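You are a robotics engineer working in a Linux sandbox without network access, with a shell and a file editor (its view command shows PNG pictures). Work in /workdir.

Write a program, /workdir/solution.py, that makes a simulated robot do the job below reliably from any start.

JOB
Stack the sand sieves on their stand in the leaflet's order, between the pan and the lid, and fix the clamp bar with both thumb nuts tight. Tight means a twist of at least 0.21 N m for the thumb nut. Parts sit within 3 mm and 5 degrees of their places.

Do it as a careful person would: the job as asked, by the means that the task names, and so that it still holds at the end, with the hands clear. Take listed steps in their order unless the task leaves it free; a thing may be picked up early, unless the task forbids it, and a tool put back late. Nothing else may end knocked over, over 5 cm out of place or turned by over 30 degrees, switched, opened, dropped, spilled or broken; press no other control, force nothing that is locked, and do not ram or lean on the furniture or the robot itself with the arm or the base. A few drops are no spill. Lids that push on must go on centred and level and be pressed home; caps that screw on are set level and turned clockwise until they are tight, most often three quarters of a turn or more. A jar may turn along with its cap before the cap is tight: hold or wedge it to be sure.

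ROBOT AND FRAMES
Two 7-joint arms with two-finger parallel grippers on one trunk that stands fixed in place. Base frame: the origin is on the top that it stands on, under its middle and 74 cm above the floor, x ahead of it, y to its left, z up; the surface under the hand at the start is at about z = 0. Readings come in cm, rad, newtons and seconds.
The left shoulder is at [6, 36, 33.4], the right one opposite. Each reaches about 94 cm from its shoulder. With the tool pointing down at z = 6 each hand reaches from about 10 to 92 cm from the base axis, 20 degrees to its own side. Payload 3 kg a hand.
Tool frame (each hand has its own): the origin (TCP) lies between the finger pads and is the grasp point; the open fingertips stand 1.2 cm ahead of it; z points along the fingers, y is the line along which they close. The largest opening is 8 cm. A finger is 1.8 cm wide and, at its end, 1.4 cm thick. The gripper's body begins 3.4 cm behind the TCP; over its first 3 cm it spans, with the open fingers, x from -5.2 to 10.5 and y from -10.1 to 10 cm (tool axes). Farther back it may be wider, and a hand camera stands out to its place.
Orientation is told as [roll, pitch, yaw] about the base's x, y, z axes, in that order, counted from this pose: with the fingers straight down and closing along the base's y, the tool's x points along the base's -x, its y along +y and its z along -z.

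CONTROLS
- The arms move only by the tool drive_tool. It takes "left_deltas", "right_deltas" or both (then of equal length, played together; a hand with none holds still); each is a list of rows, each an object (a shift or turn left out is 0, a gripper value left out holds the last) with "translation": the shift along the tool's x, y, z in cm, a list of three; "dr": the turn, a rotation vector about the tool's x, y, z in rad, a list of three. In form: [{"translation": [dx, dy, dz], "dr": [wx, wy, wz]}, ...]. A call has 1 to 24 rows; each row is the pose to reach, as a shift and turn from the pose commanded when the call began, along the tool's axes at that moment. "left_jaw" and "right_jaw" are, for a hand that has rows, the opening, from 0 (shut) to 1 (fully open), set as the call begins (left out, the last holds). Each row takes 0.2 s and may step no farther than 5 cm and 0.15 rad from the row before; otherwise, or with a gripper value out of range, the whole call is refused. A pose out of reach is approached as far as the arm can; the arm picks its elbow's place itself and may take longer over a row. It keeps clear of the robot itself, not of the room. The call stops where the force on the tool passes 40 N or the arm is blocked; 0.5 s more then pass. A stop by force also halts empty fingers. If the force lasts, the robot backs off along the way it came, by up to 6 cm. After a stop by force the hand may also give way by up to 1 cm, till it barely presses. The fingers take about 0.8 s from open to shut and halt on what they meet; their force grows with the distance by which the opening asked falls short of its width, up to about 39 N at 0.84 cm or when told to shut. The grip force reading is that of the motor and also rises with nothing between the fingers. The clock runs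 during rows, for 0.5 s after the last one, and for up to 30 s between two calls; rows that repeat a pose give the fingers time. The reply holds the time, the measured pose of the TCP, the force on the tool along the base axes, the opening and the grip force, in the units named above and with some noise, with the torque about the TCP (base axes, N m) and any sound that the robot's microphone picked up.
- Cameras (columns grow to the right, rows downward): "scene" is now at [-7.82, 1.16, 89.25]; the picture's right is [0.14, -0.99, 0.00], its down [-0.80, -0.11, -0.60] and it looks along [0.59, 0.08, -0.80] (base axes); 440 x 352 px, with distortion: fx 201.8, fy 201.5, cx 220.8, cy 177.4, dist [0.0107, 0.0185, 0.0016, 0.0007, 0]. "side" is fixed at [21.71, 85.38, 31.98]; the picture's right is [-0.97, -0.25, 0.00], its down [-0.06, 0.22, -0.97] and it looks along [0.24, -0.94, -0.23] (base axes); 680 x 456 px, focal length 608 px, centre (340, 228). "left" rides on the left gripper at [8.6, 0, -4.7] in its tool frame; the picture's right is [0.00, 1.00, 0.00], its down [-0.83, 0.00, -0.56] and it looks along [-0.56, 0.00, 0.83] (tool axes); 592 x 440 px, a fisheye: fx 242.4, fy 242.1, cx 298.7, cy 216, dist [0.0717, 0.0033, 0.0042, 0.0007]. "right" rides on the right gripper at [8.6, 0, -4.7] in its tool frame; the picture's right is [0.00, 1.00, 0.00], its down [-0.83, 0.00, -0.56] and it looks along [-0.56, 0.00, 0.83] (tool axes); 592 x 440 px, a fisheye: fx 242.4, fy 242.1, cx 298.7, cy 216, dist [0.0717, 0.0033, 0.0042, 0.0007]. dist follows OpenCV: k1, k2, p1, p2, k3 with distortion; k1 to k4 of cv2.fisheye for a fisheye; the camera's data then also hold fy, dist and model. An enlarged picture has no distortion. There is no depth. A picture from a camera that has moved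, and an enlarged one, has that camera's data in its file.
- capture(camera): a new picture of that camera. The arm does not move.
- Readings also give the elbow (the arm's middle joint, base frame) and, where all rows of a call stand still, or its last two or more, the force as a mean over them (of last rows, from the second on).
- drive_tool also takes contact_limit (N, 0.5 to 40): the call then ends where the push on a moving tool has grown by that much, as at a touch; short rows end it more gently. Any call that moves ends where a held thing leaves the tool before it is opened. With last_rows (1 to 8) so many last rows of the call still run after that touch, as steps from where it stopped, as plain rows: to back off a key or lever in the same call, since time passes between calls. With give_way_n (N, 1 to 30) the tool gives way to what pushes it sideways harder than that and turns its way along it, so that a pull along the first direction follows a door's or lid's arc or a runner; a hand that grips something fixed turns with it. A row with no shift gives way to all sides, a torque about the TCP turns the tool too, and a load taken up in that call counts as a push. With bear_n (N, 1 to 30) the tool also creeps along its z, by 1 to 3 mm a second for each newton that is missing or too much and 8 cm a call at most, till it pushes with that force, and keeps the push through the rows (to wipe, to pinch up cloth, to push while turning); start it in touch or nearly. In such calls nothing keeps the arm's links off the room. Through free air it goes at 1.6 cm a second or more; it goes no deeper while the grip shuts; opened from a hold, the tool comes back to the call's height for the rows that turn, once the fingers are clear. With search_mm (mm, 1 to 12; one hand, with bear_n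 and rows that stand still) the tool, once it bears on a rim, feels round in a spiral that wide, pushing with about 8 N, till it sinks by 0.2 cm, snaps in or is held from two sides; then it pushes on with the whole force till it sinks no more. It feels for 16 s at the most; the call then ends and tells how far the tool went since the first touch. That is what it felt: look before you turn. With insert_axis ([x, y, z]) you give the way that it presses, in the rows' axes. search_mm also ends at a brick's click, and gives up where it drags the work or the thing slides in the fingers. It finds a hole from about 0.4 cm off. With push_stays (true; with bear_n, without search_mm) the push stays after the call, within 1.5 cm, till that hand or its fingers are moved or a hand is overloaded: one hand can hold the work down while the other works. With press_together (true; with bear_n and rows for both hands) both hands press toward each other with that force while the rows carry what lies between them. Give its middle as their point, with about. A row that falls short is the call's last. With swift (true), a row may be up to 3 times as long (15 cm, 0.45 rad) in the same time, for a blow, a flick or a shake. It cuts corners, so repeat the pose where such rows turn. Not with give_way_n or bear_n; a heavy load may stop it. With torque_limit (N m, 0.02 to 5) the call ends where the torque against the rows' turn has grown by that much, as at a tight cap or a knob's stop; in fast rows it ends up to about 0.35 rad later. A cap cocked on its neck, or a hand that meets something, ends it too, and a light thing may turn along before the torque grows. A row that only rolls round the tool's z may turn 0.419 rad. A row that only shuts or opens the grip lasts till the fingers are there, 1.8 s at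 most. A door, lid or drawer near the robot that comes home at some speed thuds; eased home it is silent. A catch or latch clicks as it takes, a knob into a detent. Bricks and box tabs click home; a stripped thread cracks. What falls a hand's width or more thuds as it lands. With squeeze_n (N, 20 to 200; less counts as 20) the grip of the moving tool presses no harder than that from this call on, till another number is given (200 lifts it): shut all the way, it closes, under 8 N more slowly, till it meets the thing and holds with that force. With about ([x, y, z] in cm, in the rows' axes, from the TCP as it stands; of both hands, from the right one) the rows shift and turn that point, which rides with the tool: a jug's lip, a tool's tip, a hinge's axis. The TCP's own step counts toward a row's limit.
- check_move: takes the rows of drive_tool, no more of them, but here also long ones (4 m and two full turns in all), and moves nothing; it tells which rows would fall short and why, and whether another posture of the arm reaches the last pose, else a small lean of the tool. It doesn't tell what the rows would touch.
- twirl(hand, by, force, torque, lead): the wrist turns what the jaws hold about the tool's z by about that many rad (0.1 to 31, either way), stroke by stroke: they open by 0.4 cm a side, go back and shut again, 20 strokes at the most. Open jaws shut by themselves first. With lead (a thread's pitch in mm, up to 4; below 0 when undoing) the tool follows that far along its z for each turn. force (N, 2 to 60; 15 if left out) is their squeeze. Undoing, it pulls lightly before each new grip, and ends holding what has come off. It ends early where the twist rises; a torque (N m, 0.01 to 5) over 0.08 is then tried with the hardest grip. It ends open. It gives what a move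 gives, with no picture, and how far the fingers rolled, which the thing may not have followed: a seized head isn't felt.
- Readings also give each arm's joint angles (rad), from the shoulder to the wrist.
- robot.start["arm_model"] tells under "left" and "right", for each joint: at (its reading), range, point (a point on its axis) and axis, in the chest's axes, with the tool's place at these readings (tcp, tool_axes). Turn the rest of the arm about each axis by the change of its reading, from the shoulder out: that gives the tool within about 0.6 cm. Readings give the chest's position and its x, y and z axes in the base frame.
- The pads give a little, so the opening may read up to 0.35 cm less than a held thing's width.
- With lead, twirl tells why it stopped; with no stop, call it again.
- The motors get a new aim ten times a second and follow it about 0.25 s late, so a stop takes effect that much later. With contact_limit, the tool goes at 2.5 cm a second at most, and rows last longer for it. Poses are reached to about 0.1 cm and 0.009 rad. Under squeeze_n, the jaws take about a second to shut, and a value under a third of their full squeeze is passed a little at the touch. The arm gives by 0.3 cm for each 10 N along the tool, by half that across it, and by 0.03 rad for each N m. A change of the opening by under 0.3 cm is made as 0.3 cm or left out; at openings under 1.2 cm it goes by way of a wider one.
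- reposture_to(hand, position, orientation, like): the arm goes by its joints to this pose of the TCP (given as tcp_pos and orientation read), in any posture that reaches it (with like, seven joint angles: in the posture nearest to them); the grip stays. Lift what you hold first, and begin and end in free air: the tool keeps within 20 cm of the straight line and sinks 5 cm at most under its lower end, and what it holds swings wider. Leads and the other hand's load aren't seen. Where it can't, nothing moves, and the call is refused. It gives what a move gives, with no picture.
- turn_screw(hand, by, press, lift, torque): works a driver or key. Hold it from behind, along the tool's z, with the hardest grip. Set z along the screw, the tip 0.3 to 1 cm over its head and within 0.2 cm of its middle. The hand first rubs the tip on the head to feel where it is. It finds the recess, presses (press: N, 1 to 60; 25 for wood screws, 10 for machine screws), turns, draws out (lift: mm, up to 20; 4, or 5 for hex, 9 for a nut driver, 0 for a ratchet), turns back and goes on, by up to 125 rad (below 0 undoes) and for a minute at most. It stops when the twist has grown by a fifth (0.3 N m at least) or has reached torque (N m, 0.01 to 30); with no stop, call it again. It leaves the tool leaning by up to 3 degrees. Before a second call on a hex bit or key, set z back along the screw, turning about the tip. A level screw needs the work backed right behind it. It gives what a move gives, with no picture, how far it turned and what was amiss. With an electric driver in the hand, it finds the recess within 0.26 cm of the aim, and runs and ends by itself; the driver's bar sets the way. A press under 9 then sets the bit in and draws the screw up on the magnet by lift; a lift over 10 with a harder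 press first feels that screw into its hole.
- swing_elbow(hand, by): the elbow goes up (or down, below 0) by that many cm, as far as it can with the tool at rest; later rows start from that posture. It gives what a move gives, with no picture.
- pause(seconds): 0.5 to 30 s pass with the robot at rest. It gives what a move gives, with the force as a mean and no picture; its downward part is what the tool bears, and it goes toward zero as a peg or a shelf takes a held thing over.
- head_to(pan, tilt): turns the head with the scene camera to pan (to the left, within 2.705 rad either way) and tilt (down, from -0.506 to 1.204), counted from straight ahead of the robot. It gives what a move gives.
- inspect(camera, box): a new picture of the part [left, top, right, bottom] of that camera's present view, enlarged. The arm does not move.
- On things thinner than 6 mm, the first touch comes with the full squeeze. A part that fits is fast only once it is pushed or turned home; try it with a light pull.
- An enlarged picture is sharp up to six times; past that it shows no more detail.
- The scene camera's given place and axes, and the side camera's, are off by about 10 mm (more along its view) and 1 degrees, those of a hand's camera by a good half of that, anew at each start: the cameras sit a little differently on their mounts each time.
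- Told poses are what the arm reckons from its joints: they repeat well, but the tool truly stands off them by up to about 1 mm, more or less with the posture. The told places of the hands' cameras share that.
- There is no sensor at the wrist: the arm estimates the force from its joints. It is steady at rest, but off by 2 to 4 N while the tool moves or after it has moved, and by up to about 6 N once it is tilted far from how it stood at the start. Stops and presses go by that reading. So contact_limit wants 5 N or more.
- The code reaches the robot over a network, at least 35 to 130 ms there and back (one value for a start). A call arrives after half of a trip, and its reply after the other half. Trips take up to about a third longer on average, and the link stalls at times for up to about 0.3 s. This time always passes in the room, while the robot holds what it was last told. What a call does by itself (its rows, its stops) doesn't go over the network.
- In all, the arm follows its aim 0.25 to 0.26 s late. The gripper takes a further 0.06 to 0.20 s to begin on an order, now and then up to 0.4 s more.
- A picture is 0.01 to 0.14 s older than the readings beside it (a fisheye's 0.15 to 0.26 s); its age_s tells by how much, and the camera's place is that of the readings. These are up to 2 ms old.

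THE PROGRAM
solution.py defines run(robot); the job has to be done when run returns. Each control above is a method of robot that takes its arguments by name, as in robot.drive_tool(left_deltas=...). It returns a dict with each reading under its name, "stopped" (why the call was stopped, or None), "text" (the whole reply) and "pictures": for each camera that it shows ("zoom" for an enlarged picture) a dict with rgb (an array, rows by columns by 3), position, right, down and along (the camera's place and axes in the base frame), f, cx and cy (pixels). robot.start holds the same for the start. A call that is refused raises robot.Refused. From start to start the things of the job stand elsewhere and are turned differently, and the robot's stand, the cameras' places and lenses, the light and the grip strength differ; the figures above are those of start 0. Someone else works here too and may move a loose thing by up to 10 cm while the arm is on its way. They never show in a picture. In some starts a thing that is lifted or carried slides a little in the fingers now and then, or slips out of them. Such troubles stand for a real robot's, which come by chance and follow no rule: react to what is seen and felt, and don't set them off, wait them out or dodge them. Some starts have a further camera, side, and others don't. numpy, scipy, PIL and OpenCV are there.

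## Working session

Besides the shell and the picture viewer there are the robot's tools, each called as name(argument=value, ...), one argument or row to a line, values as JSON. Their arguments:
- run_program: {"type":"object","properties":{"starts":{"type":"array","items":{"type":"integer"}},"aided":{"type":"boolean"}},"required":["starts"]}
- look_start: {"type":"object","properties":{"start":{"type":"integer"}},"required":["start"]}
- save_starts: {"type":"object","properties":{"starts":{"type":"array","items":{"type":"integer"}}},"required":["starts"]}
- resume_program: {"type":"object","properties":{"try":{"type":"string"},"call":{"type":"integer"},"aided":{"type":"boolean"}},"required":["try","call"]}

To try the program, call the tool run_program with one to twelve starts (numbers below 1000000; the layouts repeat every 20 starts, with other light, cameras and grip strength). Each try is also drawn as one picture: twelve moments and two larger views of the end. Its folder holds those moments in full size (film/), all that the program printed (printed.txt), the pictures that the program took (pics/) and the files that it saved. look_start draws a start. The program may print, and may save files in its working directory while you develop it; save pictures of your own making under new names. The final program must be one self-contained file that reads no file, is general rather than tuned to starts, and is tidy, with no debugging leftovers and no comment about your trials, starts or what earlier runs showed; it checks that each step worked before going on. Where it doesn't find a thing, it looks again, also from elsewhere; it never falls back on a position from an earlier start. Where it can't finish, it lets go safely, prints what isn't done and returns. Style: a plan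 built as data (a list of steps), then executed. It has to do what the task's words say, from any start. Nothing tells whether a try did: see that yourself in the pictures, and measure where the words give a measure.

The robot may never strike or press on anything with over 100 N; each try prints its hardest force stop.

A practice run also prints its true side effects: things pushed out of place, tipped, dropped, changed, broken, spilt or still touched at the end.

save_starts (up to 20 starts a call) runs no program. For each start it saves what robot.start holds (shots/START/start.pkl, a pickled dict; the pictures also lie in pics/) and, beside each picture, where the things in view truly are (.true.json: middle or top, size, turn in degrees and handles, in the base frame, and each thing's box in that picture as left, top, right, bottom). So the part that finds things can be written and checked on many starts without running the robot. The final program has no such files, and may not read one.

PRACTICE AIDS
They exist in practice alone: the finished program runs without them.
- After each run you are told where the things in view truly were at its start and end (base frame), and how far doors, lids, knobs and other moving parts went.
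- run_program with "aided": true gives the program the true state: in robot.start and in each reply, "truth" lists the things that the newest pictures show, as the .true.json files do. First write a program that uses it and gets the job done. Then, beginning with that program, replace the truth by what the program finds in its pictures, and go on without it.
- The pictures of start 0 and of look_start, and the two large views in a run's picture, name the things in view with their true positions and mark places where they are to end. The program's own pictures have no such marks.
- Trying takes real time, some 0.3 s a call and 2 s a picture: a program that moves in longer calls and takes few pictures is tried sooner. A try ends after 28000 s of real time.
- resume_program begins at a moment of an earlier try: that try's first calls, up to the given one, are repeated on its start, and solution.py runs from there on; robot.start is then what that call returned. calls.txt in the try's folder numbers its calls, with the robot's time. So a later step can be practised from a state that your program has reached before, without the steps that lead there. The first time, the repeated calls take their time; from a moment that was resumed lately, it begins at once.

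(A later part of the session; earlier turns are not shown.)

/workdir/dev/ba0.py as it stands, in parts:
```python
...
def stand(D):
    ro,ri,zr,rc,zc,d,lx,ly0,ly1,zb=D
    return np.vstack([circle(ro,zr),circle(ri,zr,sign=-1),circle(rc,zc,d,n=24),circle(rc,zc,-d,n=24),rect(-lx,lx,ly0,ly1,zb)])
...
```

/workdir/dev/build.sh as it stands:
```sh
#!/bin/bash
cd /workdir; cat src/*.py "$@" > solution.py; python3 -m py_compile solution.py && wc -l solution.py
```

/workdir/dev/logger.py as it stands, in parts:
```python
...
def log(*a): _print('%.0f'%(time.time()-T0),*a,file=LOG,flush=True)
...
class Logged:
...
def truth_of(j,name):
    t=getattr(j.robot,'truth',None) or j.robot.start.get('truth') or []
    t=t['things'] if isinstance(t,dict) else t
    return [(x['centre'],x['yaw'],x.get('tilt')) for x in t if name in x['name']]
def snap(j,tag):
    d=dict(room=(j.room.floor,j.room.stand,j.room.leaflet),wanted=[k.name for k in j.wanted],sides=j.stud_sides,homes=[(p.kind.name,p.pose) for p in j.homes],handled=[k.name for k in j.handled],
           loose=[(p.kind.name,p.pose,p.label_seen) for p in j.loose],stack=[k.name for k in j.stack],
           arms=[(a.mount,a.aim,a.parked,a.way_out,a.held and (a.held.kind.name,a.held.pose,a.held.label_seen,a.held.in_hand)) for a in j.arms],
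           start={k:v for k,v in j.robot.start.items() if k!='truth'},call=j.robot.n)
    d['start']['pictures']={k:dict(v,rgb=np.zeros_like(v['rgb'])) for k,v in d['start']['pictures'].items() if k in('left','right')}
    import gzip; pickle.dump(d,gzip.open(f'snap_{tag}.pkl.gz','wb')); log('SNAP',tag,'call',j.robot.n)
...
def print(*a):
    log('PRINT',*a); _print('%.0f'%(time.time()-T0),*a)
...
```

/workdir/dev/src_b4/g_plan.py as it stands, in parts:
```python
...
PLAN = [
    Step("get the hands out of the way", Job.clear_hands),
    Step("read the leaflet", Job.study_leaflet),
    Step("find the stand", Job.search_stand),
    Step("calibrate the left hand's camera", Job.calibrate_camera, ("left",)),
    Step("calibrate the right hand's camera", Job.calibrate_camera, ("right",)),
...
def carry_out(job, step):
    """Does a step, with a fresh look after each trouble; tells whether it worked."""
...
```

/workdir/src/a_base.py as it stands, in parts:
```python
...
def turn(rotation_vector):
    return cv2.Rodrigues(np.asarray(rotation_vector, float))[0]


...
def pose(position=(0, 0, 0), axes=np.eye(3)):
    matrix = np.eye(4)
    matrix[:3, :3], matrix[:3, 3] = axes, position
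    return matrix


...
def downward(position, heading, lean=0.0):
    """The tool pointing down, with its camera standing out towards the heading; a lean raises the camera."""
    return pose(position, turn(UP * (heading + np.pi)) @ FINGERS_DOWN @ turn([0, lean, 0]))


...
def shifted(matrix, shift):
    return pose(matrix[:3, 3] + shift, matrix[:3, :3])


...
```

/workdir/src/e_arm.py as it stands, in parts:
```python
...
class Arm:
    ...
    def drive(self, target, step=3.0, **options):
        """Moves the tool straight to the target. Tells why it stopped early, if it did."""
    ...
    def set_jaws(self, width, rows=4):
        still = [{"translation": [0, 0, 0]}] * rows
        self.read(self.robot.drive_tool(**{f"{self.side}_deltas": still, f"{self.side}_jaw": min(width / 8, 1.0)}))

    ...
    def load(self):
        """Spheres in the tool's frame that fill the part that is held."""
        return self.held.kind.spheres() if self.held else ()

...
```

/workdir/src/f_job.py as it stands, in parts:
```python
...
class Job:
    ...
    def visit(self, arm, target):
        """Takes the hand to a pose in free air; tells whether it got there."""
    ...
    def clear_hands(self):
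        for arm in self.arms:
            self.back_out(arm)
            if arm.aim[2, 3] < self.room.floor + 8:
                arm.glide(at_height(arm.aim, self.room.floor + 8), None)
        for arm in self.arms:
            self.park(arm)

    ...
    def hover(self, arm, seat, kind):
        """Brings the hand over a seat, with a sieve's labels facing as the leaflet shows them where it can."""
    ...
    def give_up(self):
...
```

```bash
cd /workdir && sed -n 380,700p src/f_job.py; cat src/g_plan.py; cat dev/logger.py dev/x1.py dev/x5.py
```

```text
    def pick_up(self, kind):
        arm, part, grasp = self.reach_over(kind)
        self.grip(arm, part, grasp)
        self.loose.remove(part)
        if not part.tumbled and not self.room.on_stand(part.pose):
            self.homes.append(replace(part))
        self.back_out(arm)
        return arm

    def release(self, arm):
        part, arm.held = arm.held, None
        part.pose = arm.tool @ part.in_hand
        arm.set_jaws(part.width() + 1.2)
        return part

    def put_back(self, arm):
        """Sets the held part down where one like it has lain, as upright as the hand can lean."""
        self.back_out(arm)
        part, options = arm.held, []
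        for home in [home for home in self.homes if (home.kind is BAR) == (part.kind is BAR)]:
            taken = any(np.linalg.norm((other.outline() - home.waist())[:, :2], axis=1).min()
                        < other.kind.radius + part.kind.radius for other in self.loose)
            for angle in () if taken else np.radians(np.arange(0, 360, 180 if part.kind is BAR else 20)):
                tool = downward((0, 0, 0), yaw_of(home.pose) + angle, np.clip(swivel_of(part.in_hand), *LEANS))
                part.pose = tool @ part.in_hand
                tool = shifted(tool, [*(home.waist() - part.waist())[:2], home.lowest() - part.lowest()])
                for way, cost in self.ways_down(arm, part, tool):
                    joints, effort = self.plan_way(arm, way)
                    options.append((cost + effort + apart(tool, arm.tool) / 40, joints, way))
        joints, way = cheapest(options, f"there is no place to set the {part.kind.name} down")
        self.follow(arm, joints, way)
        arm.way_out.append(arm.aim)
        if not arm.drive(shifted(way[-1], UP), contact_limit=10):
            arm.drive(shifted(way[-1], -0.4 * UP), step=0.4, contact_limit=7)
        self.release(arm)
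        self.back_out(arm)

    def hand_over(self, giver):
        """Turns an upside-down part over in the air and has the other hand take it from above."""
        taker, kind, options = self.other(giver), giver.held.kind, []
        for place, heading in product(MEETING_PLACES, np.radians(np.arange(0, 360, 45))):
            offer = level(place, heading) @ np.linalg.inv(giver.held.in_hand)
            offering, cost = self.plan_way(giver, [offer])
            for side in (-1, 1) if np.isfinite(cost) else ():
                above = downward(place + 7 * UP, np.arctan2(*side * offer[1::-1, 1]))
                room = replace(self.room, other_arm=giver.chain.spheres(offering))
                taking, effort = plan_posture(taker.chain, room, taker.joints, [above, at_height(above, place[2])])
                options.append((cost + effort, offering, offer, taking, above))
        offering, offer, taking, above = cheapest(options, f"the hands can't meet to pass the {kind.name}")
        self.travel(giver, offering, offer)
        taker.set_jaws(kind.grip_width + JAW_ROOM, 1)
        self.swing_to(taker, taking, above)
        part = Part(kind, level(carry(giver.tool, giver.held.in_hand[:3, 3])))
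        if not self.look_closely(taker, part):
            raise Trouble(f"the {kind.name} is not seen upright in the {giver.side} hand")
        self.grip(taker, part, self.grasp_of(part, above))
        self.release(giver)
        self.back_out(taker)

    def fetch(self, kind):
        """Has a hand hold a part of this kind upright, and gives that arm. A tumbled part is righted first."""
        for _ in range(5):
            arm = self.busy_arm() if self.busy_arm().held else self.pick_up(kind)
            if not arm.held.tumbled:
                return arm
            if abs(swivel_of(arm.held.in_hand)) > UPSIDE_DOWN:
                self.hand_over(arm)
            else:
                self.put_back(arm)
        raise Trouble(f"the {kind.name} does not come to lie upright")

    # ---- setting down on the stand

    def look_at_held(self, arm, view=None):
        """Measures how the part sits in the fingers."""
        part = arm.held
        part.pose = arm.tool @ part.in_hand
        view = view or arm.look(part.outline(), part.kind.radius + 0.8)
        place = find_held(view, part.kind, arm.tool, part.in_hand, arm.posts()) if arm.grips(part) else None
        if place is None:
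            raise Trouble(f"the {part.kind.name} is not seen in the fingers")
        part.pose, part.in_hand = place, np.linalg.inv(arm.tool) @ place

    def look_at_stand(self, arm):
        guess = self.room.stand
        view = arm.look(carry(guess, 2 * UP), 7.5)
        stack = [(*guess[:2, 3], PAN.radius + 0.1, 0, self.stack_top())] if self.stack else []
        stand, agreement = fit_stand(view, guess, stack, 0, WIDE_REACHES)
        say('  stand', '%.2f' % agreement, (stand - guess)[:2, 3])
        if agreement < 0.5:
            raise Trouble("the stand is not where it was")
        self.room.stand = stand

    def look_at_studs(self, arm, sides):
        """Measures the stand anew by these studs, from either side of the held part, which would hide them."""
        over, guesses = arm.aim, carry(self.room.stand, [[side * ROD_OFFSET, 0, STUD_TOP] for side in sides])
        sightings = [[] for _ in sides]
        for aside in (over @ pose([0, y, 0]) for y in (-6.5, 6.5)):
            if arm.can_drive(aside):
                arm.glide(aside, None)
                for guess, seen in zip(guesses, sightings):
                    view = arm.look(guess, 1.5)
                    stud = find_stud(view, guess)
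                    seen += [] if stud is None else [(view.camera[:3, 3], stud)]
        arm.glide(over, None)
        if not all(sightings):
            raise Trouble("a stud is not where it was")
        studs = np.array([crossing(seen, STUD_TOP) for seen in sightings])
        twist = angle_about(UP, guesses[1] - guesses[0], studs[1] - studs[0]) if len(sides) > 1 else 0
        self.room.stand = nudged(self.room.stand, [*(studs - guesses).mean(0)[:2], 0, 0, 0, twist])

    def hover(self, arm, seat, kind):
        """Brings the hand over a seat, with a sieve's labels facing as the leaflet shows them where it can."""
        options = []
        for way in self.ways_to_seat(seat, kind):
            joints, cost = self.plan_way(arm, way)
            if np.isfinite(cost):
                if kind is NUT:
                    cost += 3 * max(0, STARTING_ROLL + 0.3 - arm.chain.roll_room(joints))
                elif arm.held.label_seen:
                    cost += 2 * abs(wrap(yaw_of(way[-1] @ arm.held.in_hand) - yaw_of(seat), np.pi))
                options.append((cost, joints, way[0]))
        self.travel(arm, *cheapest(options, f"the {arm.side} hand can't get over the {kind.name}'s place"))

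    def misfit(self, arm, seat):
        """The held part's offset from its seat."""
        return (arm.tool @ arm.held.in_hand - seat)[:3, 3]

    def aligned(self, arm, seat, lift):
        """The aim that puts the held part level and so far over the seat, allowing for how the arm lags its aim."""
        place = arm.tool @ arm.held.in_hand
        twist = np.cross(place[:3, 2], UP)
        if arm.held.kind is BAR:
            twist += UP * wrap(yaw_of(seat) - yaw_of(place), np.pi)
        shift = seat[:3, 3] + UP * lift - turn(twist) @ (place - arm.tool)[:3, 3] - arm.tool[:3, 3]
        return nudged(arm.aim, np.r_[shift, twist])

    def check_grip(self, arm, view=None):
        """Looks at the held part, and takes it back if the hand would have to lean too far to set it level."""
        self.look_at_held(arm, view)
        kind, swivel = arm.held.kind, abs(swivel_of(arm.held.in_hand))
        depth = max(STUD_TOP - self.seat()[2, 3], 2.5)
        if swivel > (0.04 if kind is NUT else max(0.4 / depth, 0.035)):
            self.put_back(arm)
            raise Trouble(f"the {kind.name} swivelled in the fingers by {np.degrees(swivel):.0f} degrees")

    def bring(self):
        """Has a hand hold the part in work level over its seat."""
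        kind = self.wanted[0]
        arm = self.fetch(kind)
        self.hover(arm, self.seat(), kind)
        if kind is BAR or kind is NUT:
            self.look_at_studs(arm, self.stud_sides if kind is BAR else [self.stud_sides[-self.wanted.count(NUT)]])
        else:
            self.look_at_stand(arm)
        self.check_grip(arm)
        arm.glide(self.aligned(arm, self.seat(), self.misfit(arm, self.seat())[2]), None)
        arm.way_out.append(arm.aim)
        return arm

    def sight_seat(self, arm):
        """Lowers the held part, and measures it and the rim that is to take it in one view."""
        seat, part = self.seat(), arm.held
        arm.glide(self.aligned(arm, seat, 4))
        view = arm.look([seat[:3, 3] + 4 * UP, seat[:3, 3] - part.kind.rise * UP], 3.8)
        self.check_grip(arm, view)
        top = part.pose[2, 3]
        hidden = hiding([*arm.posts(), *rod_posts(self.room.stand), (*part.pose[:2, 3], 2.85, top - 2.8, top)])
        below, place = self.stack[-1] if self.stack else None, at_height(seat, self.stack_top() if self.stack else 0)
        for edges, reaches in ((below.edges if below else RING, WIDE_REACHES), (below.fine_edges if below else RING, FINE_REACHES)):
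            place, agreement = fit(view, edges, below.tint if below else GREY, place, np.array([0.3, 0.3, 0.02, 0, 0, 0]),
                                   reaches, hidden)
        offset = (place - seat)[:3, 3] * [1, 1, 0]
        say('  sight', part.in_hand[:3, 3], '%.1f' % np.degrees(swivel_of(part.in_hand)), offset[:2], '%.2f' % agreement)
        distance = np.linalg.norm(offset)
        return shifted(seat, offset * (1 - PLAY / distance)) if agreement > 0.35 and PLAY < distance < 0.6 else seat

    def lower_onto(self, arm, seat, lift):
        """Lines the held part up so far over the seat and lowers it, feeling for the way in if it is caught."""
        for more in (0.9, 0.5, 0.2, 0):
            arm.glide(self.aligned(arm, seat, lift + more))
        say('  homed', self.misfit(arm, seat))
        arm.drive(shifted(arm.aim, -UP * (self.misfit(arm, seat)[2] + 0.4)), step=0.2, contact_limit=7)
        say('  touch', self.misfit(arm, seat), arm.force)
        if self.misfit(arm, seat)[2] > SEATED:
            arm.press(9, search_mm=4)
            say('  search', self.misfit(arm, seat), arm.force)
        if self.misfit(arm, seat)[2] > SEATED or not arm.grips(arm.held):
            raise Trouble(f"the {arm.held.kind.name} did not go down onto its seat")

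    def let_go(self, arm):
        """Opens the fingers, lifts them off the part and notes where it lies."""
        part = self.release(arm)
        arm.glide(shifted(arm.aim, UP * min(5, arm.way_out[-1][2, 3] - arm.aim[2, 3])))
        if not self.look_closely(arm, part, 1.0):
            raise Trouble(f"the {part.kind.name} is not seen where it was set down")
        self.loose.append(part)

    def lies_at(self, seat, within):
        return next((part for part in self.loose
                     if part.kind is self.wanted[0] and np.linalg.norm((part.pose - seat)[:3, 3]) < within), None)

    def stack_next(self):
        """Sets the next part on the stack, unless it sits there already."""
        def seated():
            part = self.lies_at(self.seat(), 1)
            if part: say('  after', part.kind.name, (part.pose - self.seat())[:3, 3], '%.1f' % np.degrees(tilt_of(part.pose)))
            return part and np.abs((part.pose - self.seat())[:3, 3]).max() < 0.3 and tilt_of(part.pose) < SEATED_TILT and part

        kind = self.wanted[0]
        if not seated():
            arm = self.bring()
            if kind is BAR:
                self.lower_onto(arm, self.seat(), 2.7)
            else:
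                self.lower_onto(arm, self.sight_seat(arm), 0.85)
            if np.linalg.norm(self.misfit(arm, self.seat())[:2]) > 0.15:
                arm.drive(self.aligned(arm, self.seat(), self.misfit(arm, self.seat())[2]), step=0.1, contact_limit=8)
            self.let_go(arm)
        part = seated()
        if not part:
            raise Trouble(f"the {kind.name} does not sit square on the stand")
        self.loose.remove(part)
        self.stack.append(self.wanted.pop(0))

    # ---- the thumb nuts

    def start_nut(self):
        """Sets a nut on the next stud and turns it onto the thread."""
        arm = self.bring()
        self.lower_onto(arm, at_height(self.seat(), STUD_TOP + NUT.rise - LEAD_IN), LEAD_IN + 0.3)
        nut, arm.held = arm.held, None
        try:
            arm.press(6, STARTING_ROLL, about=[nut.in_hand[0, 3], 0, 0])
        finally:
            nut.pose = arm.tool @ nut.in_hand
            arm.set_jaws(NUT.grip_width + 1.3)
        return nut

    def centre_on_nut(self, arm, seat, guess):
        """Puts the open fingers round the nut on a stud and gives its pose."""
        nut = Part(NUT, guess)
        if not self.look_closely(arm, nut, 1.2) or apart(nut.pose, seat) > 1.5:
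            raise Trouble("no nut is seen on the stud")
        say('  nut', (nut.pose - seat)[:3, 3], (np.linalg.inv(arm.tool) @ nut.pose)[:3, 3], '%.1f' % np.degrees(tilt_of(nut.pose)))
        upright = downward(nut.pose[:3, 3], yaw_of(arm.aim))
        if arm.tool[2, 3] > nut.pose[2, 3] + 1:
            arm.glide(at_height(upright, arm.aim[2, 3]))
            arm.way_out.append(arm.aim)
            arm.glide(upright)
            return self.centre_on_nut(arm, seat, nut.pose)
        for _ in range(3):
            if np.linalg.norm((nut.pose - arm.tool)[:3, 3]) > 0.05:
                arm.glide(nudged(arm.aim, np.r_[(nut.pose - arm.tool)[:3, 3], np.cross(arm.tool[:3, 2], -UP)]))
        arm.way_out = [at_height(arm.aim, HOVER)]
        return nut.pose

    def tighten(self, number, nut=None):
        """Turns the nut on a stud until it lies on the bar and takes the torque."""
        seat, arm = self.nut_seat(number), self.busy_arm()
        if apart(arm.tool, seat) > 1.5 or not arm.way_out:
            arm = min(self.arms, key=lambda arm: min(self.plan_way(arm, way)[1] for way in self.ways_to_seat(seat, NUT)))
            self.hover(arm, seat, NUT)
            arm.set_jaws(NUT.grip_width + 1.3, 1)
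        guess, tight, torques = nut.pose if nut else seat, False, list(TORQUES)
        for _ in range(9):
            high = (self.centre_on_nut(arm, seat, guess) - seat)[2, 3]
            if tight and high < SEATED:
                return self.back_out(arm)
            tight = arm.twirl(2 * np.pi * max(high, 0) / THREAD_PITCH + 4, torques[0])
            say('  twirl', tight, '%.2f' % high, torques[0])
            guess = level(arm.tool[:3, 3])
            if high < SEATED and len(torques) > 1:
                torques.pop(0)
        raise Trouble("the nut does not come tight on the bar")

    def screw_on_next(self):
        nut = self.lies_at(self.seat(), 1.5)
        if nut:
            self.loose.remove(nut)
        self.tighten(2 - self.wanted.count(NUT), nut or self.start_nut())
        self.wanted.pop(0)

    # ---- troubles

    def recover(self):
        """Frees the hands after a trouble and looks anew at the stand, and on it for the part in work."""
        for arm in self.arms:
            arm.wait(1.0)
            if not arm.parked:
                arm.chain.shunned.append(arm.joints)
            if arm.held and not arm.grips(arm.held):
                arm.held = None
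            self.back_out(arm)
        if self.room.stand is not None:
            self.loose.clear()
            self.search_stand()
            if self.wanted and not self.busy_arm().held:
                part = Part(self.wanted[0], shifted(self.seat(), 0.3 * UP))
                if self.look_closely(self.busy_arm(), part, 2.0):
                    self.loose.append(part)
                elif part.kind in self.handled - {NUT}:
                    self.survey_tumbled(self.busy_arm(), [replace(part, pose=shifted(part.pose, UP))], self.stack_top() - 0.5)

    def give_up(self):
        for arm in self.arms:
            with suppress(Trouble, self.robot.Refused):
                if arm.held:
                    self.put_back(arm)
        with suppress(Trouble, self.robot.Refused):
            self.clear_hands()


# ---------------------------------------------------------------- the plan

ATTEMPTS = 5


@dataclass
class Step:
    goal: str
    action: object
    arguments: tuple = ()


PLAN = [
    Step("get the hands out of the way", Job.clear_hands),
    Step("read the leaflet", Job.study_leaflet),
    Step("find the stand", Job.search_stand),
    Step("calibrate the left hand's camera", Job.calibrate_camera, ("left",)),
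    Step("calibrate the right hand's camera", Job.calibrate_camera, ("right",)),
    Step("set the pan on the stand", Job.stack_next),
    *[Step(f"stack the leaflet's sieve no. {number + 1}", Job.stack_next) for number in range(len(SIEVES))],
    Step("put on the lid", Job.stack_next),
    Step("lay the clamp bar over the studs", Job.stack_next),
    Step("screw on the first thumb nut", Job.screw_on_next),
    Step("see where the stand is now", Job.search_stand),
    Step("screw on the second thumb nut", Job.screw_on_next),
    Step("make sure that the first thumb nut is still tight", Job.tighten, (0,)),
    Step("take the hands clear", Job.clear_hands),
]


def carry_out(job, step):
    """Does a step, with a fresh look after each trouble; tells whether it worked."""
    for attempt in range(ATTEMPTS):
        try:
            if attempt:
                job.recover()
            step.action(job, *step.arguments)
            return True
        except (Trouble, job.robot.Refused) as trouble:
            print(f"Trouble in '{step.goal}': {trouble}")
    return False


def run(robot):
    job = Job(robot)
    for done, step in enumerate(PLAN):
        if not carry_out(job, step):
            job.give_up()
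            print("Not done: " + "; ".join(step.goal for step in PLAN[done:]))
            return
    print("The sieves are stacked and clamped.")
import time, pickle, json
np.set_printoptions(precision=2,suppress=True,linewidth=220)
T0=time.time()
LOG=open('log.txt','w')
_print=print
def log(*a): _print('%.0f'%(time.time()-T0),*a,file=LOG,flush=True)
def say(*a): print('%.0f'%(time.time()-T0),*a); log('SAY',*a)
class Logged:
    def __init__(s,r): s.r=r; s.start=r.start; s.Refused=r.Refused; s.n=0; s.last=None
    def __getattr__(s,name):
        f=getattr(s.r,name)
        def call(**k):
            s.n+=1
            short={a:(np.round(v[-1].get('translation',[0]),2).tolist(),np.round(v[-1].get('dr',[0]),3).tolist(),len(v)) if a.endswith('deltas') else np.round(v,2).tolist() if isinstance(v,(list,float)) else v for a,v in k.items()}
            try: rep=f(**k)
            except s.Refused as e:
                s.n-=1; log(s.n,name,short,'REFUSED',e); raise
            side=k.get('hand') or ('left' if 'left_deltas' in k else 'right' if 'right_deltas' in k else None)
            odd=[l for l in rep['text'].split('\n') if not l.startswith(('left_','right_','chest','head','time','left joints','right joints'))]
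            s.last=rep
            if 'truth' in rep: s.truth=rep['truth']
            extra=''
            if side and side+'_tcp_pos' in rep: extra='t%.1f p%s o%s q%s F%s T%s w%s g%s'%(rep['time'],rep[side+'_tcp_pos'],rep[side+'_orientation'],np.array(rep[side+'_joint angles']),rep[side+'_force'],rep[side+'_ft_torque'],rep[side+'_opening'],rep[side+'_grip_force'])
            log(s.n,name,short,'->',extra,odd if name not in('inspect','capture') else '')
            return rep
        return call
def truth_of(j,name):
    t=getattr(j.robot,'truth',None) or j.robot.start.get('truth') or []
    t=t['things'] if isinstance(t,dict) else t
    return [(x['centre'],x['yaw'],x.get('tilt')) for x in t if name in x['name']]
def snap(j,tag):
    d=dict(room=(j.room.floor,j.room.stand,j.room.leaflet),wanted=[k.name for k in j.wanted],sides=j.stud_sides,homes=[(p.kind.name,p.pose) for p in j.homes],handled=[k.name for k in j.handled],
           loose=[(p.kind.name,p.pose,p.label_seen) for p in j.loose],stack=[k.name for k in j.stack],
           arms=[(a.mount,a.aim,a.parked,a.way_out,a.held and (a.held.kind.name,a.held.pose,a.held.label_seen,a.held.in_hand)) for a in j.arms],
           start={k:v for k,v in j.robot.start.items() if k!='truth'},call=j.robot.n)
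    d['start']['pictures']={k:dict(v,rgb=np.zeros_like(v['rgb'])) for k,v in d['start']['pictures'].items() if k in('left','right')}
    import gzip; pickle.dump(d,gzip.open(f'snap_{tag}.pkl.gz','wb')); log('SNAP',tag,'call',j.robot.n)
def restore(robot,path,call=None):
    import gzip; d=pickle.load(gzip.open(path)); now=robot.start; r=Logged(robot); r.start=d['start']; r.n=(call or d["call"])+1; j=Job(r)
    K={k.name:k for k in j.wanted}
    j.room.floor,j.room.stand,j.room.leaflet=d['room']; j.wanted=[K[n] for n in d['wanted']]; j.stud_sides=d['sides']; j.homes=[Part(K[n],p) for n,p in d.get('homes',[])]; j.handled={K[n] for n in d.get('handled',[])}
    j.loose=[Part(K[n],*a) for n,*a in d['loose']]; j.stack=[K[n] for n in d['stack']]
    rep=robot.pause(seconds=0.5)
    for a,(m,aim,pk,wo,h) in zip(j.arms,d['arms']):
        a.read(rep); a.mount,a.aim,a.parked,a.way_out=m,aim,pk,wo; a.held=h and Part(K[h[0]],h[1],h[2],False,h[3])
    return j
def print(*a):
    log('PRINT',*a); _print('%.0f'%(time.time()-T0),*a)
def say(*a): log('SAY',*a)
def go(j,first=0,last=99):
    for n,step in list(enumerate(PLAN))[first:last]:
        log('STEP',n,step.goal)
        if not carry_out(j,step):
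            j.give_up(); print('Not done from',n,step.goal); return
        snap(j,str(n+1))
    print('done', j.robot.n)
def run(robot):
    go(Job(Logged(robot)))
import glob,gzip
def quick(robot):
    """a job with the calibration of an earlier run of this start"""
    for f in sorted(glob.glob('/workdir/runs/03[12]_*/snap_5.pkl.gz'))[::-1]:
        d=pickle.load(gzip.open(f))
        if np.allclose(d['start']['pictures']['scene' if 'scene' in d['start']['pictures'] else 'left']['position'],robot.start['pictures']['left']['position']): break
    else: raise SystemExit('no snapshot')
    j=Job(Logged(robot)); j.clear_hands(); K={k.name:k for k in j.wanted}
    j.room.floor,j.room.stand,j.room.leaflet=d['room']; j.wanted=[K[n] for n in d['wanted']]; j.stud_sides=d['sides']
    for a,x in zip(j.arms,d['arms']): a.mount=x[0]
    return j
def things(j):
    t=j.robot.truth
    return t['things'] if isinstance(t,dict) else t
def run(robot):
    j=quick(robot); rng=np.random.default_rng(int(abs(robot.start['left_tcp_pos'][0]*100)))
    KINDS={'sieve pan':PAN,'sieve lid':LID,'clamp bar':BAR,'thumb nut':NUT,**{k.name:k for k in SIEVES.values()}}
    j.search_part(PAN); j.search_part(SIEVES['red'])
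    shots=[]
    for kind in [PAN,SIEVES['blue'],LID,SIEVES['green'],NUT,SIEVES['yellow'],NUT,SIEVES['purple'],BAR,SIEVES['red']]:
        try:
            if not any(p.kind is kind for p in j.loose): continue
            arm=j.pick_up(kind)
            share=rng.uniform(0.1,0.75); a=arm.aim[:3,3]; b=j.room.stand[:3,3]+[6,0,0]
            p=a*(1-share)+b*share; p[2]=min(26,10+30*share)
            if np.linalg.norm((p-arm.chain.shoulder)[:2])<30: p[0]+=8
            if not j.visit(arm,downward(p,np.pi)): j.visit(arm,downward(p+[5,0,10],np.pi))
            arm.drive(arm.aim@pose(axes=turn([*rng.uniform(-0.3,0.3,2),0])))
            arm.drive(shifted(arm.aim,[*rng.uniform(-3,3,2),5]),step=2.5,**{arm.side+'_jaw':1.0}); arm.held=None
            arm.wait(2.0); log('DROP',kind.name,p,j.robot.n)
        except (Trouble,robot.Refused) as e:
            print(kind.name,e)
            for arm in j.arms: j.back_out(arm)
    for arm in j.arms:
        for x,y,h in LOOKOUTS:
            if j.visit(arm,downward((x,y*arm.sign,28),np.radians(h)*arm.sign)):
                arm.wait(); r=j.robot.capture(camera=arm.side); T=things(j)
                shots.append(dict(pic=r['pictures'][arm.side],mount=arm.mount,tool=arm.tool,truth=T,name=None))
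                if (x,y,h) in LOOKOUTS[:3]:
                    for t in T:
                        if t['name'] in KINDS and np.linalg.norm(np.array(t['centre'][:2])-carry(arm.tool,[-3,0,0])[:2])<17:
                            if t['name']=='clamp bar' or (t['tilt']<3 and rng.random()<0.8): continue
                            arm.look(t['centre'],KINDS[t['name']].radius+2.0)
                            shots.append(dict(pic=j.robot.last['pictures']['zoom'],mount=arm.mount,tool=arm.tool,truth=[t],name=t['name']))
    pickle.dump(dict(shots=shots,stand=j.room.stand,leaflet=j.room.leaflet),gzip.open('drops.pkl.gz','wb'))
    j.clear_hands()
    print([(t['name'],t['tilt'],t['centre'][2]) for t in {(t['name'],round(t['centre'][0])):t for o in shots for t in o['truth']}.values() if t['name'] in KINDS])
```

```bash
cd /workdir && cat dev/t_plan.py; cat dev/util.py; grep -h "DROP" runs/034_*/log.txt | head -100; for d in runs/034_*; do echo $d; tail -n 1 $d/printed.txt | cut -c1-900; done
```

```text
import sys; sys.path.insert(0,'dev')
from util import *
G=src(); globals().update(G)
def truth(s):
    T={}
    for f in glob.glob(f'shots/{s}/pics/*.true.json'):
        for t in json.load(open(f))['things']: T[(t['name'],tuple(t['centre']))]=t
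    return list(T.values())
class Fake:
    class Refused(Exception): pass
def make(s):
    r=Fake(); r.start=pickle.load(open(f'shots/{s}/start.pkl','rb')); j=Job(r); T=truth(s); N={t['name']:t for t in T}
    j.worst=99
    def patch(a):
        def swing(q,target=None):
            path=np.linspace(a.joints,q,15); c,rr=a.chain.spheres(path); j.worst=min(j.worst,(c[...,1]-rr).min()-j.room.right+WALL_MARGIN)
            a.joints=q; a.tool=a.aim=a.chain.tool(q); a.parked=False
        def glide(t,l=0):
            P=a.chain.postures(t); a.joints=P[np.linalg.norm(P-a.joints,axis=1).argmin()]; a.tool=a.aim=t
        a.swing=swing; a.glide=glide
    for a in j.arms: patch(a)
    j.truth=T
    j.true_stand=level(N['sieve stand']['centre'][:2]+[0],np.radians(N['sieve stand']['yaw']))
    j.true_leaflet=level(N['sieve leaflet']['centre'][:2]+[0],np.radians(N['sieve leaflet']['yaw']+90))@pose([-9.65,0,0])
    return j
KINDS={'sieve pan':PAN,'sieve lid':LID,'clamp bar':BAR,'thumb nut':NUT,**{k.name:k for k in SIEVES.values()}}
if __name__=='__main__':
  for s in map(int,sys.argv[1:]):
    t0=time.time(); j=make(s); j.clear_hands(); out=[]
    out.append('leaf'+''.join(str(int(j.visit(j.right,downward((40,y,36),np.pi)@pose(axes=turn([0,-0.6,0]))))) for y in(-6,-22,10)))
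    j.room.leaflet=j.true_leaflet; out.append('st%d'%j.visit(j.right,downward((38,-4,33),np.pi)))
    j.room.stand,j.room.floor=j.true_stand,TRAVEL_FLOOR; middle=j.true_stand[:3,3]
    j.stud_sides=(1,-1) if carry(np.linalg.inv(j.true_stand),j.right.chain.shoulder)[0]>0 else (-1,1)
    for arm in j.arms:
        inward=np.arctan2(*(arm.chain.shoulder-middle)[1::-1])
        out.append('cal'+''.join(str(int(j.visit(arm,downward(middle+turn(UP*inward)@[n,-a*arm.sign,z],inward+np.radians(h)*arm.sign)))) for h,n,a,z in CALIBRATION_VIEWS))
        out.append('look'+''.join(str(int(j.visit(arm,downward((x,y*arm.sign,28),np.radians(h)*arm.sign)))) for x,y,h in LOOKOUTS))
    for t in j.truth:
        K=KINDS.get(t['name'])
        if K: j.loose.append(Part(K,level(t['centre'][:2]+[K.lying_top],np.radians(t['yaw'])),K in SIEVES.values()))
    while j.wanted:
        K=j.wanted[0]
        try:
            arm,part,q,way=j.plan_grasp(K); j.follow(arm,q,way); j.back_out(arm); j.loose.remove(part)
            arm.held=part; part.in_hand=np.linalg.inv(way[-1])@part.pose; j.hover(arm,j.seat(),K); arm.held=None
            out.append(K.name[:3]+arm.side[0].upper()+('%.1f'%arm.chain.roll_room(arm.joints) if K is NUT else ''))
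        except Trouble as e: out.append('!!'+str(e)); arm.held=None
        j.wanted.pop(0)
        if K is not NUT: j.stack.append(K)
    print(s,'walls %.0f %.0f %.0f'%(j.room.right,j.room.left,j.room.front),*out,'wallgap %.1f'%j.worst,'%.0fs'%(time.time()-t0),flush=True)
import json,glob,time,pickle,sys
import numpy as np, cv2
np.set_printoptions(precision=2,suppress=True,linewidth=200)
def src(*names):
    g={'say':lambda *a:None}
    exec(compile(''.join(open(f).read() for f in sorted(glob.glob('/workdir/src/*.py'))),'all','exec'),g); return g
def load(path):
    d=json.load(open(path.replace('.png','.json'))); d['rgb']=cv2.imread(path)[:,:,::-1].copy(); return d
def draw(v,pts,scale=1,im=None,col=(0,0,255)):
    if im is None: im=cv2.resize(np.clip(v.image,0,255).astype(np.uint8),None,fx=scale,fy=scale,interpolation=cv2.INTER_CUBIC)[:,:,::-1].copy()
    for p in v.project(pts):
        if np.all(abs(p)<5000): cv2.circle(im,tuple(int(x) for x in ((p*scale-0.5)*16)),12,col,-1,cv2.LINE_AA,4)
    return im
def sheet(ims,cols,path):
    h=max(i.shape[0] for i in ims); w=max(i.shape[1] for i in ims)
    W=np.zeros((h*((len(ims)+cols-1)//cols),w*cols,3),np.uint8)
    for k,i in enumerate(ims): W[h*(k//cols):h*(k//cols)+i.shape[0],w*(k%cols):w*(k%cols)+i.shape[1]]=i
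    cv2.imwrite(path,W)
import gzip
def snapof(path): return pickle.load(gzip.open(path))
CAM_IN_TOOL=None
def tool_of(g,v,start,side):
    lens=g['View'](start['pictures'][side]); 
    from scipy.spatial.transform import Rotation
    t0=g['pose'](start[side+'_tcp_pos'],Rotation.from_euler('xyz',start[side+'_orientation']).as_matrix()@g['FINGERS_DOWN'])
    return lens,t0
def overlay(g,v,edges,place,tint,hidden=None,reach=0.08):
    im=(255*(np.clip(v.image,0,255)/255)**0.6).astype(np.uint8)[:,:,::-1].copy()
    tr=g['EdgeTrace'](v,edges,place,tint,reach,hidden)
    draw(v,g['carry'](place,edges[:,:3]),im=im,col=(255,255,255))
    m=np.abs(tr.misses(place))
    for p,e in zip(tr.pixels,m): cv2.circle(im,tuple(int(x) for x in ((p-0.5)*16)),30,(0,255,0) if e<max(0.7,0.035*tr.scale) else (0,0,255),-1,cv2.LINE_AA,4)
    return im
90 DROP pan [35.41 -9.6  26.  ] 46
123 DROP blue sieve [42.51  8.7  26.  ] 63
201 DROP green sieve [34.69 22.18 21.05] 105
231 DROP thumb nut [ 39.22 -28.19  14.69] 122
261 DROP yellow sieve [42.15 18.96 24.63] 139
290 DROP thumb nut [ 37.91 -11.    26.  ] 155
352 DROP clamp bar [ 41.74 -14.43  23.24] 191
380 DROP red sieve [38.79 22.95 15.45] 208
88 DROP pan [27.72 -9.92 24.71] 44
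149 DROP lid [ 36.95 -22.32  18.99] 80
186 DROP thumb nut [ 33.23 -18.39  13.1 ] 96
219 DROP yellow sieve [33.91 16.86 26.  ] 113
297 DROP purple sieve [28.72  7.01 26.  ] 150
328 DROP clamp bar [ 35.45 -12.43  24.13] 167
371 DROP red sieve [30.84 12.44 26.  ] 192
109 DROP pan [34.45 -9.51 26.  ] 50
182 DROP blue sieve [40.9   9.03 26.  ] 89
226 DROP green sieve [37.4  28.67 13.52] 112
251 DROP yellow sieve [42.   22.53 19.93] 128
303 DROP purple sieve [32.15 14.98 17.3 ] 154
85 DROP pan [ 33.82 -13.6   21.48] 43
121 DROP blue sieve [42.04 14.38 18.4 ] 60
193 DROP green sieve [35.48 17.96 25.24] 100
229 DROP thumb nut [ 37.59 -21.98  13.32] 117
258 DROP yellow sieve [42.99 17.65 24.29] 134
301 DROP thumb nut [ 37.88 -21.87  20.13] 154
362 DROP purple sieve [33.96 13.05 22.14] 184
392 DROP clamp bar [ 42.92 -22.7   16.7 ] 201
420 DROP red sieve [38.07 21.17 17.14] 218
78 DROP pan [39.72 -3.18 26.  ] 42
105 DROP blue sieve [43.54 13.31 26.  ] 58
143 DROP lid [ 35.18 -14.83  23.68] 78
187 DROP green sieve [37.81 22.1  25.14] 102
217 DROP thumb nut [41.14 -6.34 26.  ] 119
244 DROP yellow sieve [44.4  24.98 22.58] 136
283 DROP thumb nut [ 37.12 -23.84  15.21] 156
325 DROP purple sieve [34.54 20.47 18.83] 180
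354 DROP clamp bar [43.33 -9.13 26.  ] 197
388 DROP red sieve [39.68 26.48 17.32] 216
109 DROP pan [ 32.97 -15.34  19.89] 49
148 DROP blue sieve [39.81  2.82 26.  ] 68
187 DROP lid [ 35.49 -12.48  26.  ] 90
234 DROP green sieve [40.02 27.82 13.55] 114
266 DROP thumb nut [ 37.42 -18.91  17.46] 131
327 DROP thumb nut [ 36.06 -28.93  14.11] 161
377 DROP purple sieve [33.94  7.9  24.71] 186
405 DROP clamp bar [ 41.38 -19.8   21.06] 203
434 DROP red sieve [37.82 13.15 22.27] 220
88 DROP pan [ 36.29 -10.72  26.  ] 44
121 DROP blue sieve [42.63 13.42 20.84] 61
167 DROP lid [ 42.38 -26.56  18.2 ] 84
208 DROP green sieve [40.31 22.08 19.89] 104
262 DROP yellow sieve [40.51 19.3  23.61] 132
299 DROP thumb nut [ 39.34 -23.45  18.87] 149
345 DROP purple sieve [36.94  8.72 26.  ] 171
375 DROP clamp bar [ 43.44 -23.13  14.85] 188
418 DROP red sieve [38.5  15.16 23.64] 213
93 DROP pan [32.17 -3.17 26.  ] 46
125 DROP blue sieve [37.46 17.51 19.96] 63
163 DROP lid [ 37.54 -26.29  15.09] 85
209 DROP thumb nut [ 30.72 -16.39  14.63] 106
250 DROP yellow sieve [38.01 32.61 13.54] 126
334 DROP purple sieve [35.68 17.84 18.37] 174
461 DROP clamp bar [ 36.93 -10.25  23.27] 242
497 DROP red sieve [40.39 23.89 16.95] 267
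runs/034_start0
460 [('sieve pan', 90, 2.8), ('blue sieve', 41, 2.5), ('green sieve', 25, 3.0), ('yellow sieve', 0, 2.2), ('purple sieve', 0, 2.2), ('red sieve', 13, 1.8), ('sieve lid', 0, 2.3), ('clamp bar', 90, 2.1), ('thumb nut', 90, 2.2)]
runs/034_start10
448 [('sieve pan', 11, 1.7), ('blue sieve', 0, 2.2), ('green sieve', 0, 2.2), ('yellow sieve', 180, 1.3), ('purple sieve', 180, 1.3), ('red sieve', 0, 2.2), ('sieve lid', 136, 2.5), ('clamp bar', 15, 1.0), ('thumb nut', 180, 1.7), ('thumb nut', 0, 1.7)]
runs/034_start11
399 [('sieve pan', 0, 3.3), ('blue sieve', 0, 1.3), ('green sieve', 40, 3.4), ('yellow sieve', 0, 2.2), ('purple sieve', 16, 1.9), ('red sieve', 0, 2.2), ('sieve lid', 0, 2.3), ('clamp bar', 0, 2.3), ('thumb nut', 0, 1.7), ('thumb nut', 0, 1.7)]
runs/034_start12
505 [('sieve pan', 16, 1.9), ('blue sieve', 14, 1.8), ('green sieve', 0, 2.2), ('yellow sieve', 0, 2.2), ('purple sieve', 63, 2.8), ('red sieve', 43, 3.4), ('sieve lid', 0, 2.3), ('clamp bar', 11, 2.0), ('thumb nut', 47, 2.0)]
runs/034_start14
468 [('sieve pan', 180, 1.2), ('blue sieve', 0, 1.3), ('green sieve', 0, 2.2), ('yellow sieve', 19, 2.0), ('purple sieve', 3, 1.4), ('red sieve', 90, 3.7), ('sieve lid', 0, 2.3), ('clamp bar', 90, 1.2), ('thumb nut', 90, 1.3), ('thumb nut', 0, 1.7)]
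runs/034_start15
514 [('sieve pan', 15, 1.9), ('blue sieve', 39, 2.5), ('green sieve', 0, 2.2), ('yellow sieve', 0, 2.2), ('purple sieve', 0, 1.3), ('red sieve', 0, 2.2), ('sieve lid', 136, 1.6), ('clamp bar', 0, 1.6), ('thumb nut', 0, 1.7), ('thumb nut', 180, 1.7)]
runs/034_start6
501 [('sieve pan', 11, 1.7), ('blue sieve', 0, 1.3), ('green sieve', 0, 1.3), ('yellow sieve', 16, 1.9), ('purple sieve', 0, 3.4), ('red sieve', 51, 2.9), ('sieve lid', 136, 2.5), ('clamp bar', 152, 2.0), ('thumb nut', 0, 1.7), ('thumb nut', 0, 1.7)]
runs/034_start8
558 [('sieve pan', 30, 2.4), ('blue sieve', 24, 2.1), ('green sieve', 0, 2.2), ('yellow sieve', 0, 2.2), ('purple sieve', 180, 2.2), ('red sieve', 0, 2.2), ('sieve lid', 0, 2.3), ('clamp bar', 172, 1.5), ('thumb nut', 90, 2.2), ('thumb nut', 0, 1.7)]
```

```bash
cd /workdir && ls runs | tr '\n' ' '; ls runs/032_start1; ls shots | tr '\n' ' '
```

```text
002_start1 003_start0 004_start0 005_start13 006_start13 007_start13 008_start0 008_start17 008_start9 009_start0 009_start1 010_start0 010_start1 011_start1 012_start0 013_start0 014_start0 015_start0 016_start0 017_start0 018_start0 019_start0 020_start0 021_start0 022_start0 023_start0 024_start0 025_start0 026_start0 027_start0 028_start2 028_start3 029_start2 029_start3 030_start13 030_start3 030_start7 030_start9 031_start1 031_start13 031_start4 031_start5 031_start7 031_start9 032_start0 032_start1 032_start10 032_start11 032_start12 032_start13 032_start14 032_start15 032_start6 032_start8 033_start0 033_start10 033_start11 033_start15 033_start6 033_start8 034_start0 034_start10 034_start11 034_start12 034_start14 034_start15 034_start6 034_start8 calls.txt
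film
film.png
log.txt
pics
printed.txt
snap_1.pkl.gz
snap_10.pkl.gz
snap_11.pkl.gz
snap_12.pkl.gz
snap_13.pkl.gz
snap_14.pkl.gz
snap_15.pkl.gz
snap_16.pkl.gz
snap_17.pkl.gz
snap_18.pkl.gz
snap_2.pkl.gz
snap_3.pkl.gz
snap_4.pkl.gz
snap_5.pkl.gz
snap_6.pkl.gz
snap_7.pkl.gz
snap_8.pkl.gz
snap_9.pkl.gz
solution.py
0 1 10 11 12 13 14 15 16 17 18 19 2 3 4 5 6 7 8 9 
```

```bash
cd /workdir && cat > dev/x6.py <<'EOF'
import glob,gzip
def quick(robot):
    """a job with the calibration of an earlier run of this start"""
    for f in sorted(glob.glob('/workdir/runs/03[12]_*/snap_5.pkl.gz'))[::-1]:
        d=pickle.load(gzip.open(f))
        if np.allclose(d['start']['pictures']['left']['position'],robot.start['pictures']['left']['position']): break
    else: raise SystemExit('no snapshot')
    j=Job(Logged(robot)); j.clear_hands(); K={k.name:k for k in j.wanted}
    j.room.floor,j.room.stand,j.room.leaflet=d['room']; j.wanted=[K[n] for n in d['wanted']]; j.stud_sides=d['sides']
    for a,x in zip(j.arms,d['arms']): a.mount=x[0]
    return j
def told(j,kind):
    name={'pan':'sieve pan','lid':'sieve lid'}.get(kind.name,kind.name)
    return truth_of(j,name)
def inject(j,rng,chance):
    dropped=set(); hover=Job.hover; recover=Job.recover; search=Job.search_part
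    def dropping(self,arm,seat,kind):
        key=(kind.name,len(self.wanted))
        if arm.held and key not in dropped and rng.random()<chance:
            share=rng.uniform(0.1,0.8); a=arm.aim[:3,3]; b=j.room.stand[:3,3]+[6,0,0]
            p=a*(1-share)+b*share; p[2]=min(26,10+30*share)
            if np.linalg.norm((p-arm.chain.shoulder)[:2])<30: p[0]+=8
            if not j.visit(arm,downward(p,np.pi)): j.visit(arm,downward(p+[5,0,10],np.pi))
            arm.drive(arm.aim@pose(axes=turn([*rng.uniform(-0.3,0.3,2),0])))
            arm.drive(shifted(arm.aim,[*rng.uniform(-3,3,2),5]),step=2.5,**{arm.side+'_jaw':1.0})
            arm.set_jaws(0,6); j.robot.capture(camera='scene'); print('DROP',kind.name,told(j,kind),j.robot.n)
            snap(j,'drop%d'%len(j.wanted))
        dropped.add(key)
        return hover(self,arm,seat,kind)
    Job.hover=dropping
    for name in ('put_back','hand_over','pick_up','search_part','survey_tumbled'):
        def wrapf(f,name):
            def g(self,*a):
                log('ENTER',name,j.wanted[0].name)
                r=f(self,*a)
                if name in('put_back','hand_over'):
                    j.robot.capture(camera='scene'); print(' ',name,told(j,j.wanted[0]))
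                return r
            return g
        setattr(Job,name,wrapf(getattr(Job,name),name))
def go_on(j,first):
    whole=True
    for n,step in list(enumerate(PLAN))[first:]:
        if n==12 and not whole: break
        log('STEP',n,step.goal)
        if not carry_out(j,step):
            j.give_up(); print('FAILED',n,step.goal); whole=False
            for a in j.arms:
                if a.held: a.set_jaws(8); a.held=None
            if n>=12: return
            j.wanted.pop(0)
        snap(j,str(n+1))
    print('done',whole,j.robot.n)
def run(robot):
    j=quick(robot); rng=np.random.default_rng(SEED+int(abs(robot.start['left_tcp_pos'][0]*100)))
    inject(j,rng,CHANCE); go_on(j,5)
SEED,CHANCE=1,0.7
EOF
dev/build.sh dev/logger.py dev/x6.py; (OMP_NUM_THREADS=1 timeout 550 python3 dev/t_plan.py 0 1 2 3 16 > /tmp/p1.txt 2>&1 & OMP_NUM_THREADS=1 timeout 550 python3 dev/t_plan.py 13 18 19 17 9 > /tmp/p2.txt 2>&1; wait); cat /tmp/p1.txt /tmp/p2.txt
```

```text
1882 solution.py
0 walls -61 60 68 leaf111 st1 cal111111 look11111 cal111111 look11111 panR bluL greL yelL purL redL lidR claR thuR2.6 thuR2.5 wallgap 4.3 45s
1 walls -70 50 66 leaf111 st1 cal101111 look11101 cal111111 look11111 panR bluL greL yelL purR redR lidR claR thuL4.3 thuR2.5 wallgap 8.9 44s
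2 walls -61 60 62 leaf111 st1 cal111111 look11111 cal111111 look11111 panR bluL greL yelL purL redL lidR claR thuR3.0 thuR3.4 wallgap 4.3 36s
3 walls -56 66 65 leaf111 st1 cal111111 look11111 cal111111 look11101 panR bluL greL yelL purL redL lidR claR thuR2.7 thuR3.1 wallgap 3.9 38s
16 walls -68 54 70 leaf111 st1 cal111111 look11101 cal111111 look11111 panR bluL greL yelL purL redL lidR claR thuR3.1 thuR2.9 wallgap 6.9 35s
13 walls -65 56 66 leaf111 st1 cal101111 look11111 cal111111 look11111 panR bluL greL yelL purL redL lidR claR thuL2.8 thuR2.4 wallgap 4.8 44s
18 walls -62 61 72 leaf111 st1 cal111111 look11111 cal111111 look11111 panR bluL greL yelL purL redL lidR claR thuR3.5 thuR3.9 wallgap 4.7 40s
19 walls -58 64 60 leaf111 st1 cal111111 look11111 cal101111 look11111 panR bluL greL yelL purL redL lidR claR thuL3.4 thuR2.7 wallgap 4.0 39s
17 walls -66 57 72 leaf111 st1 cal111111 look11111 cal111111 look11111 panR bluL greL yelL purL redL lidR claR thuR2.6 thuR2.4 wallgap 5.0 32s
9 walls -72 51 68 leaf111 st1 cal111111 look11101 cal111111 look11111 panR bluL greL yelL purL redL lidR claR thuR2.5 thuR2.4 wallgap 9.3 34s
```

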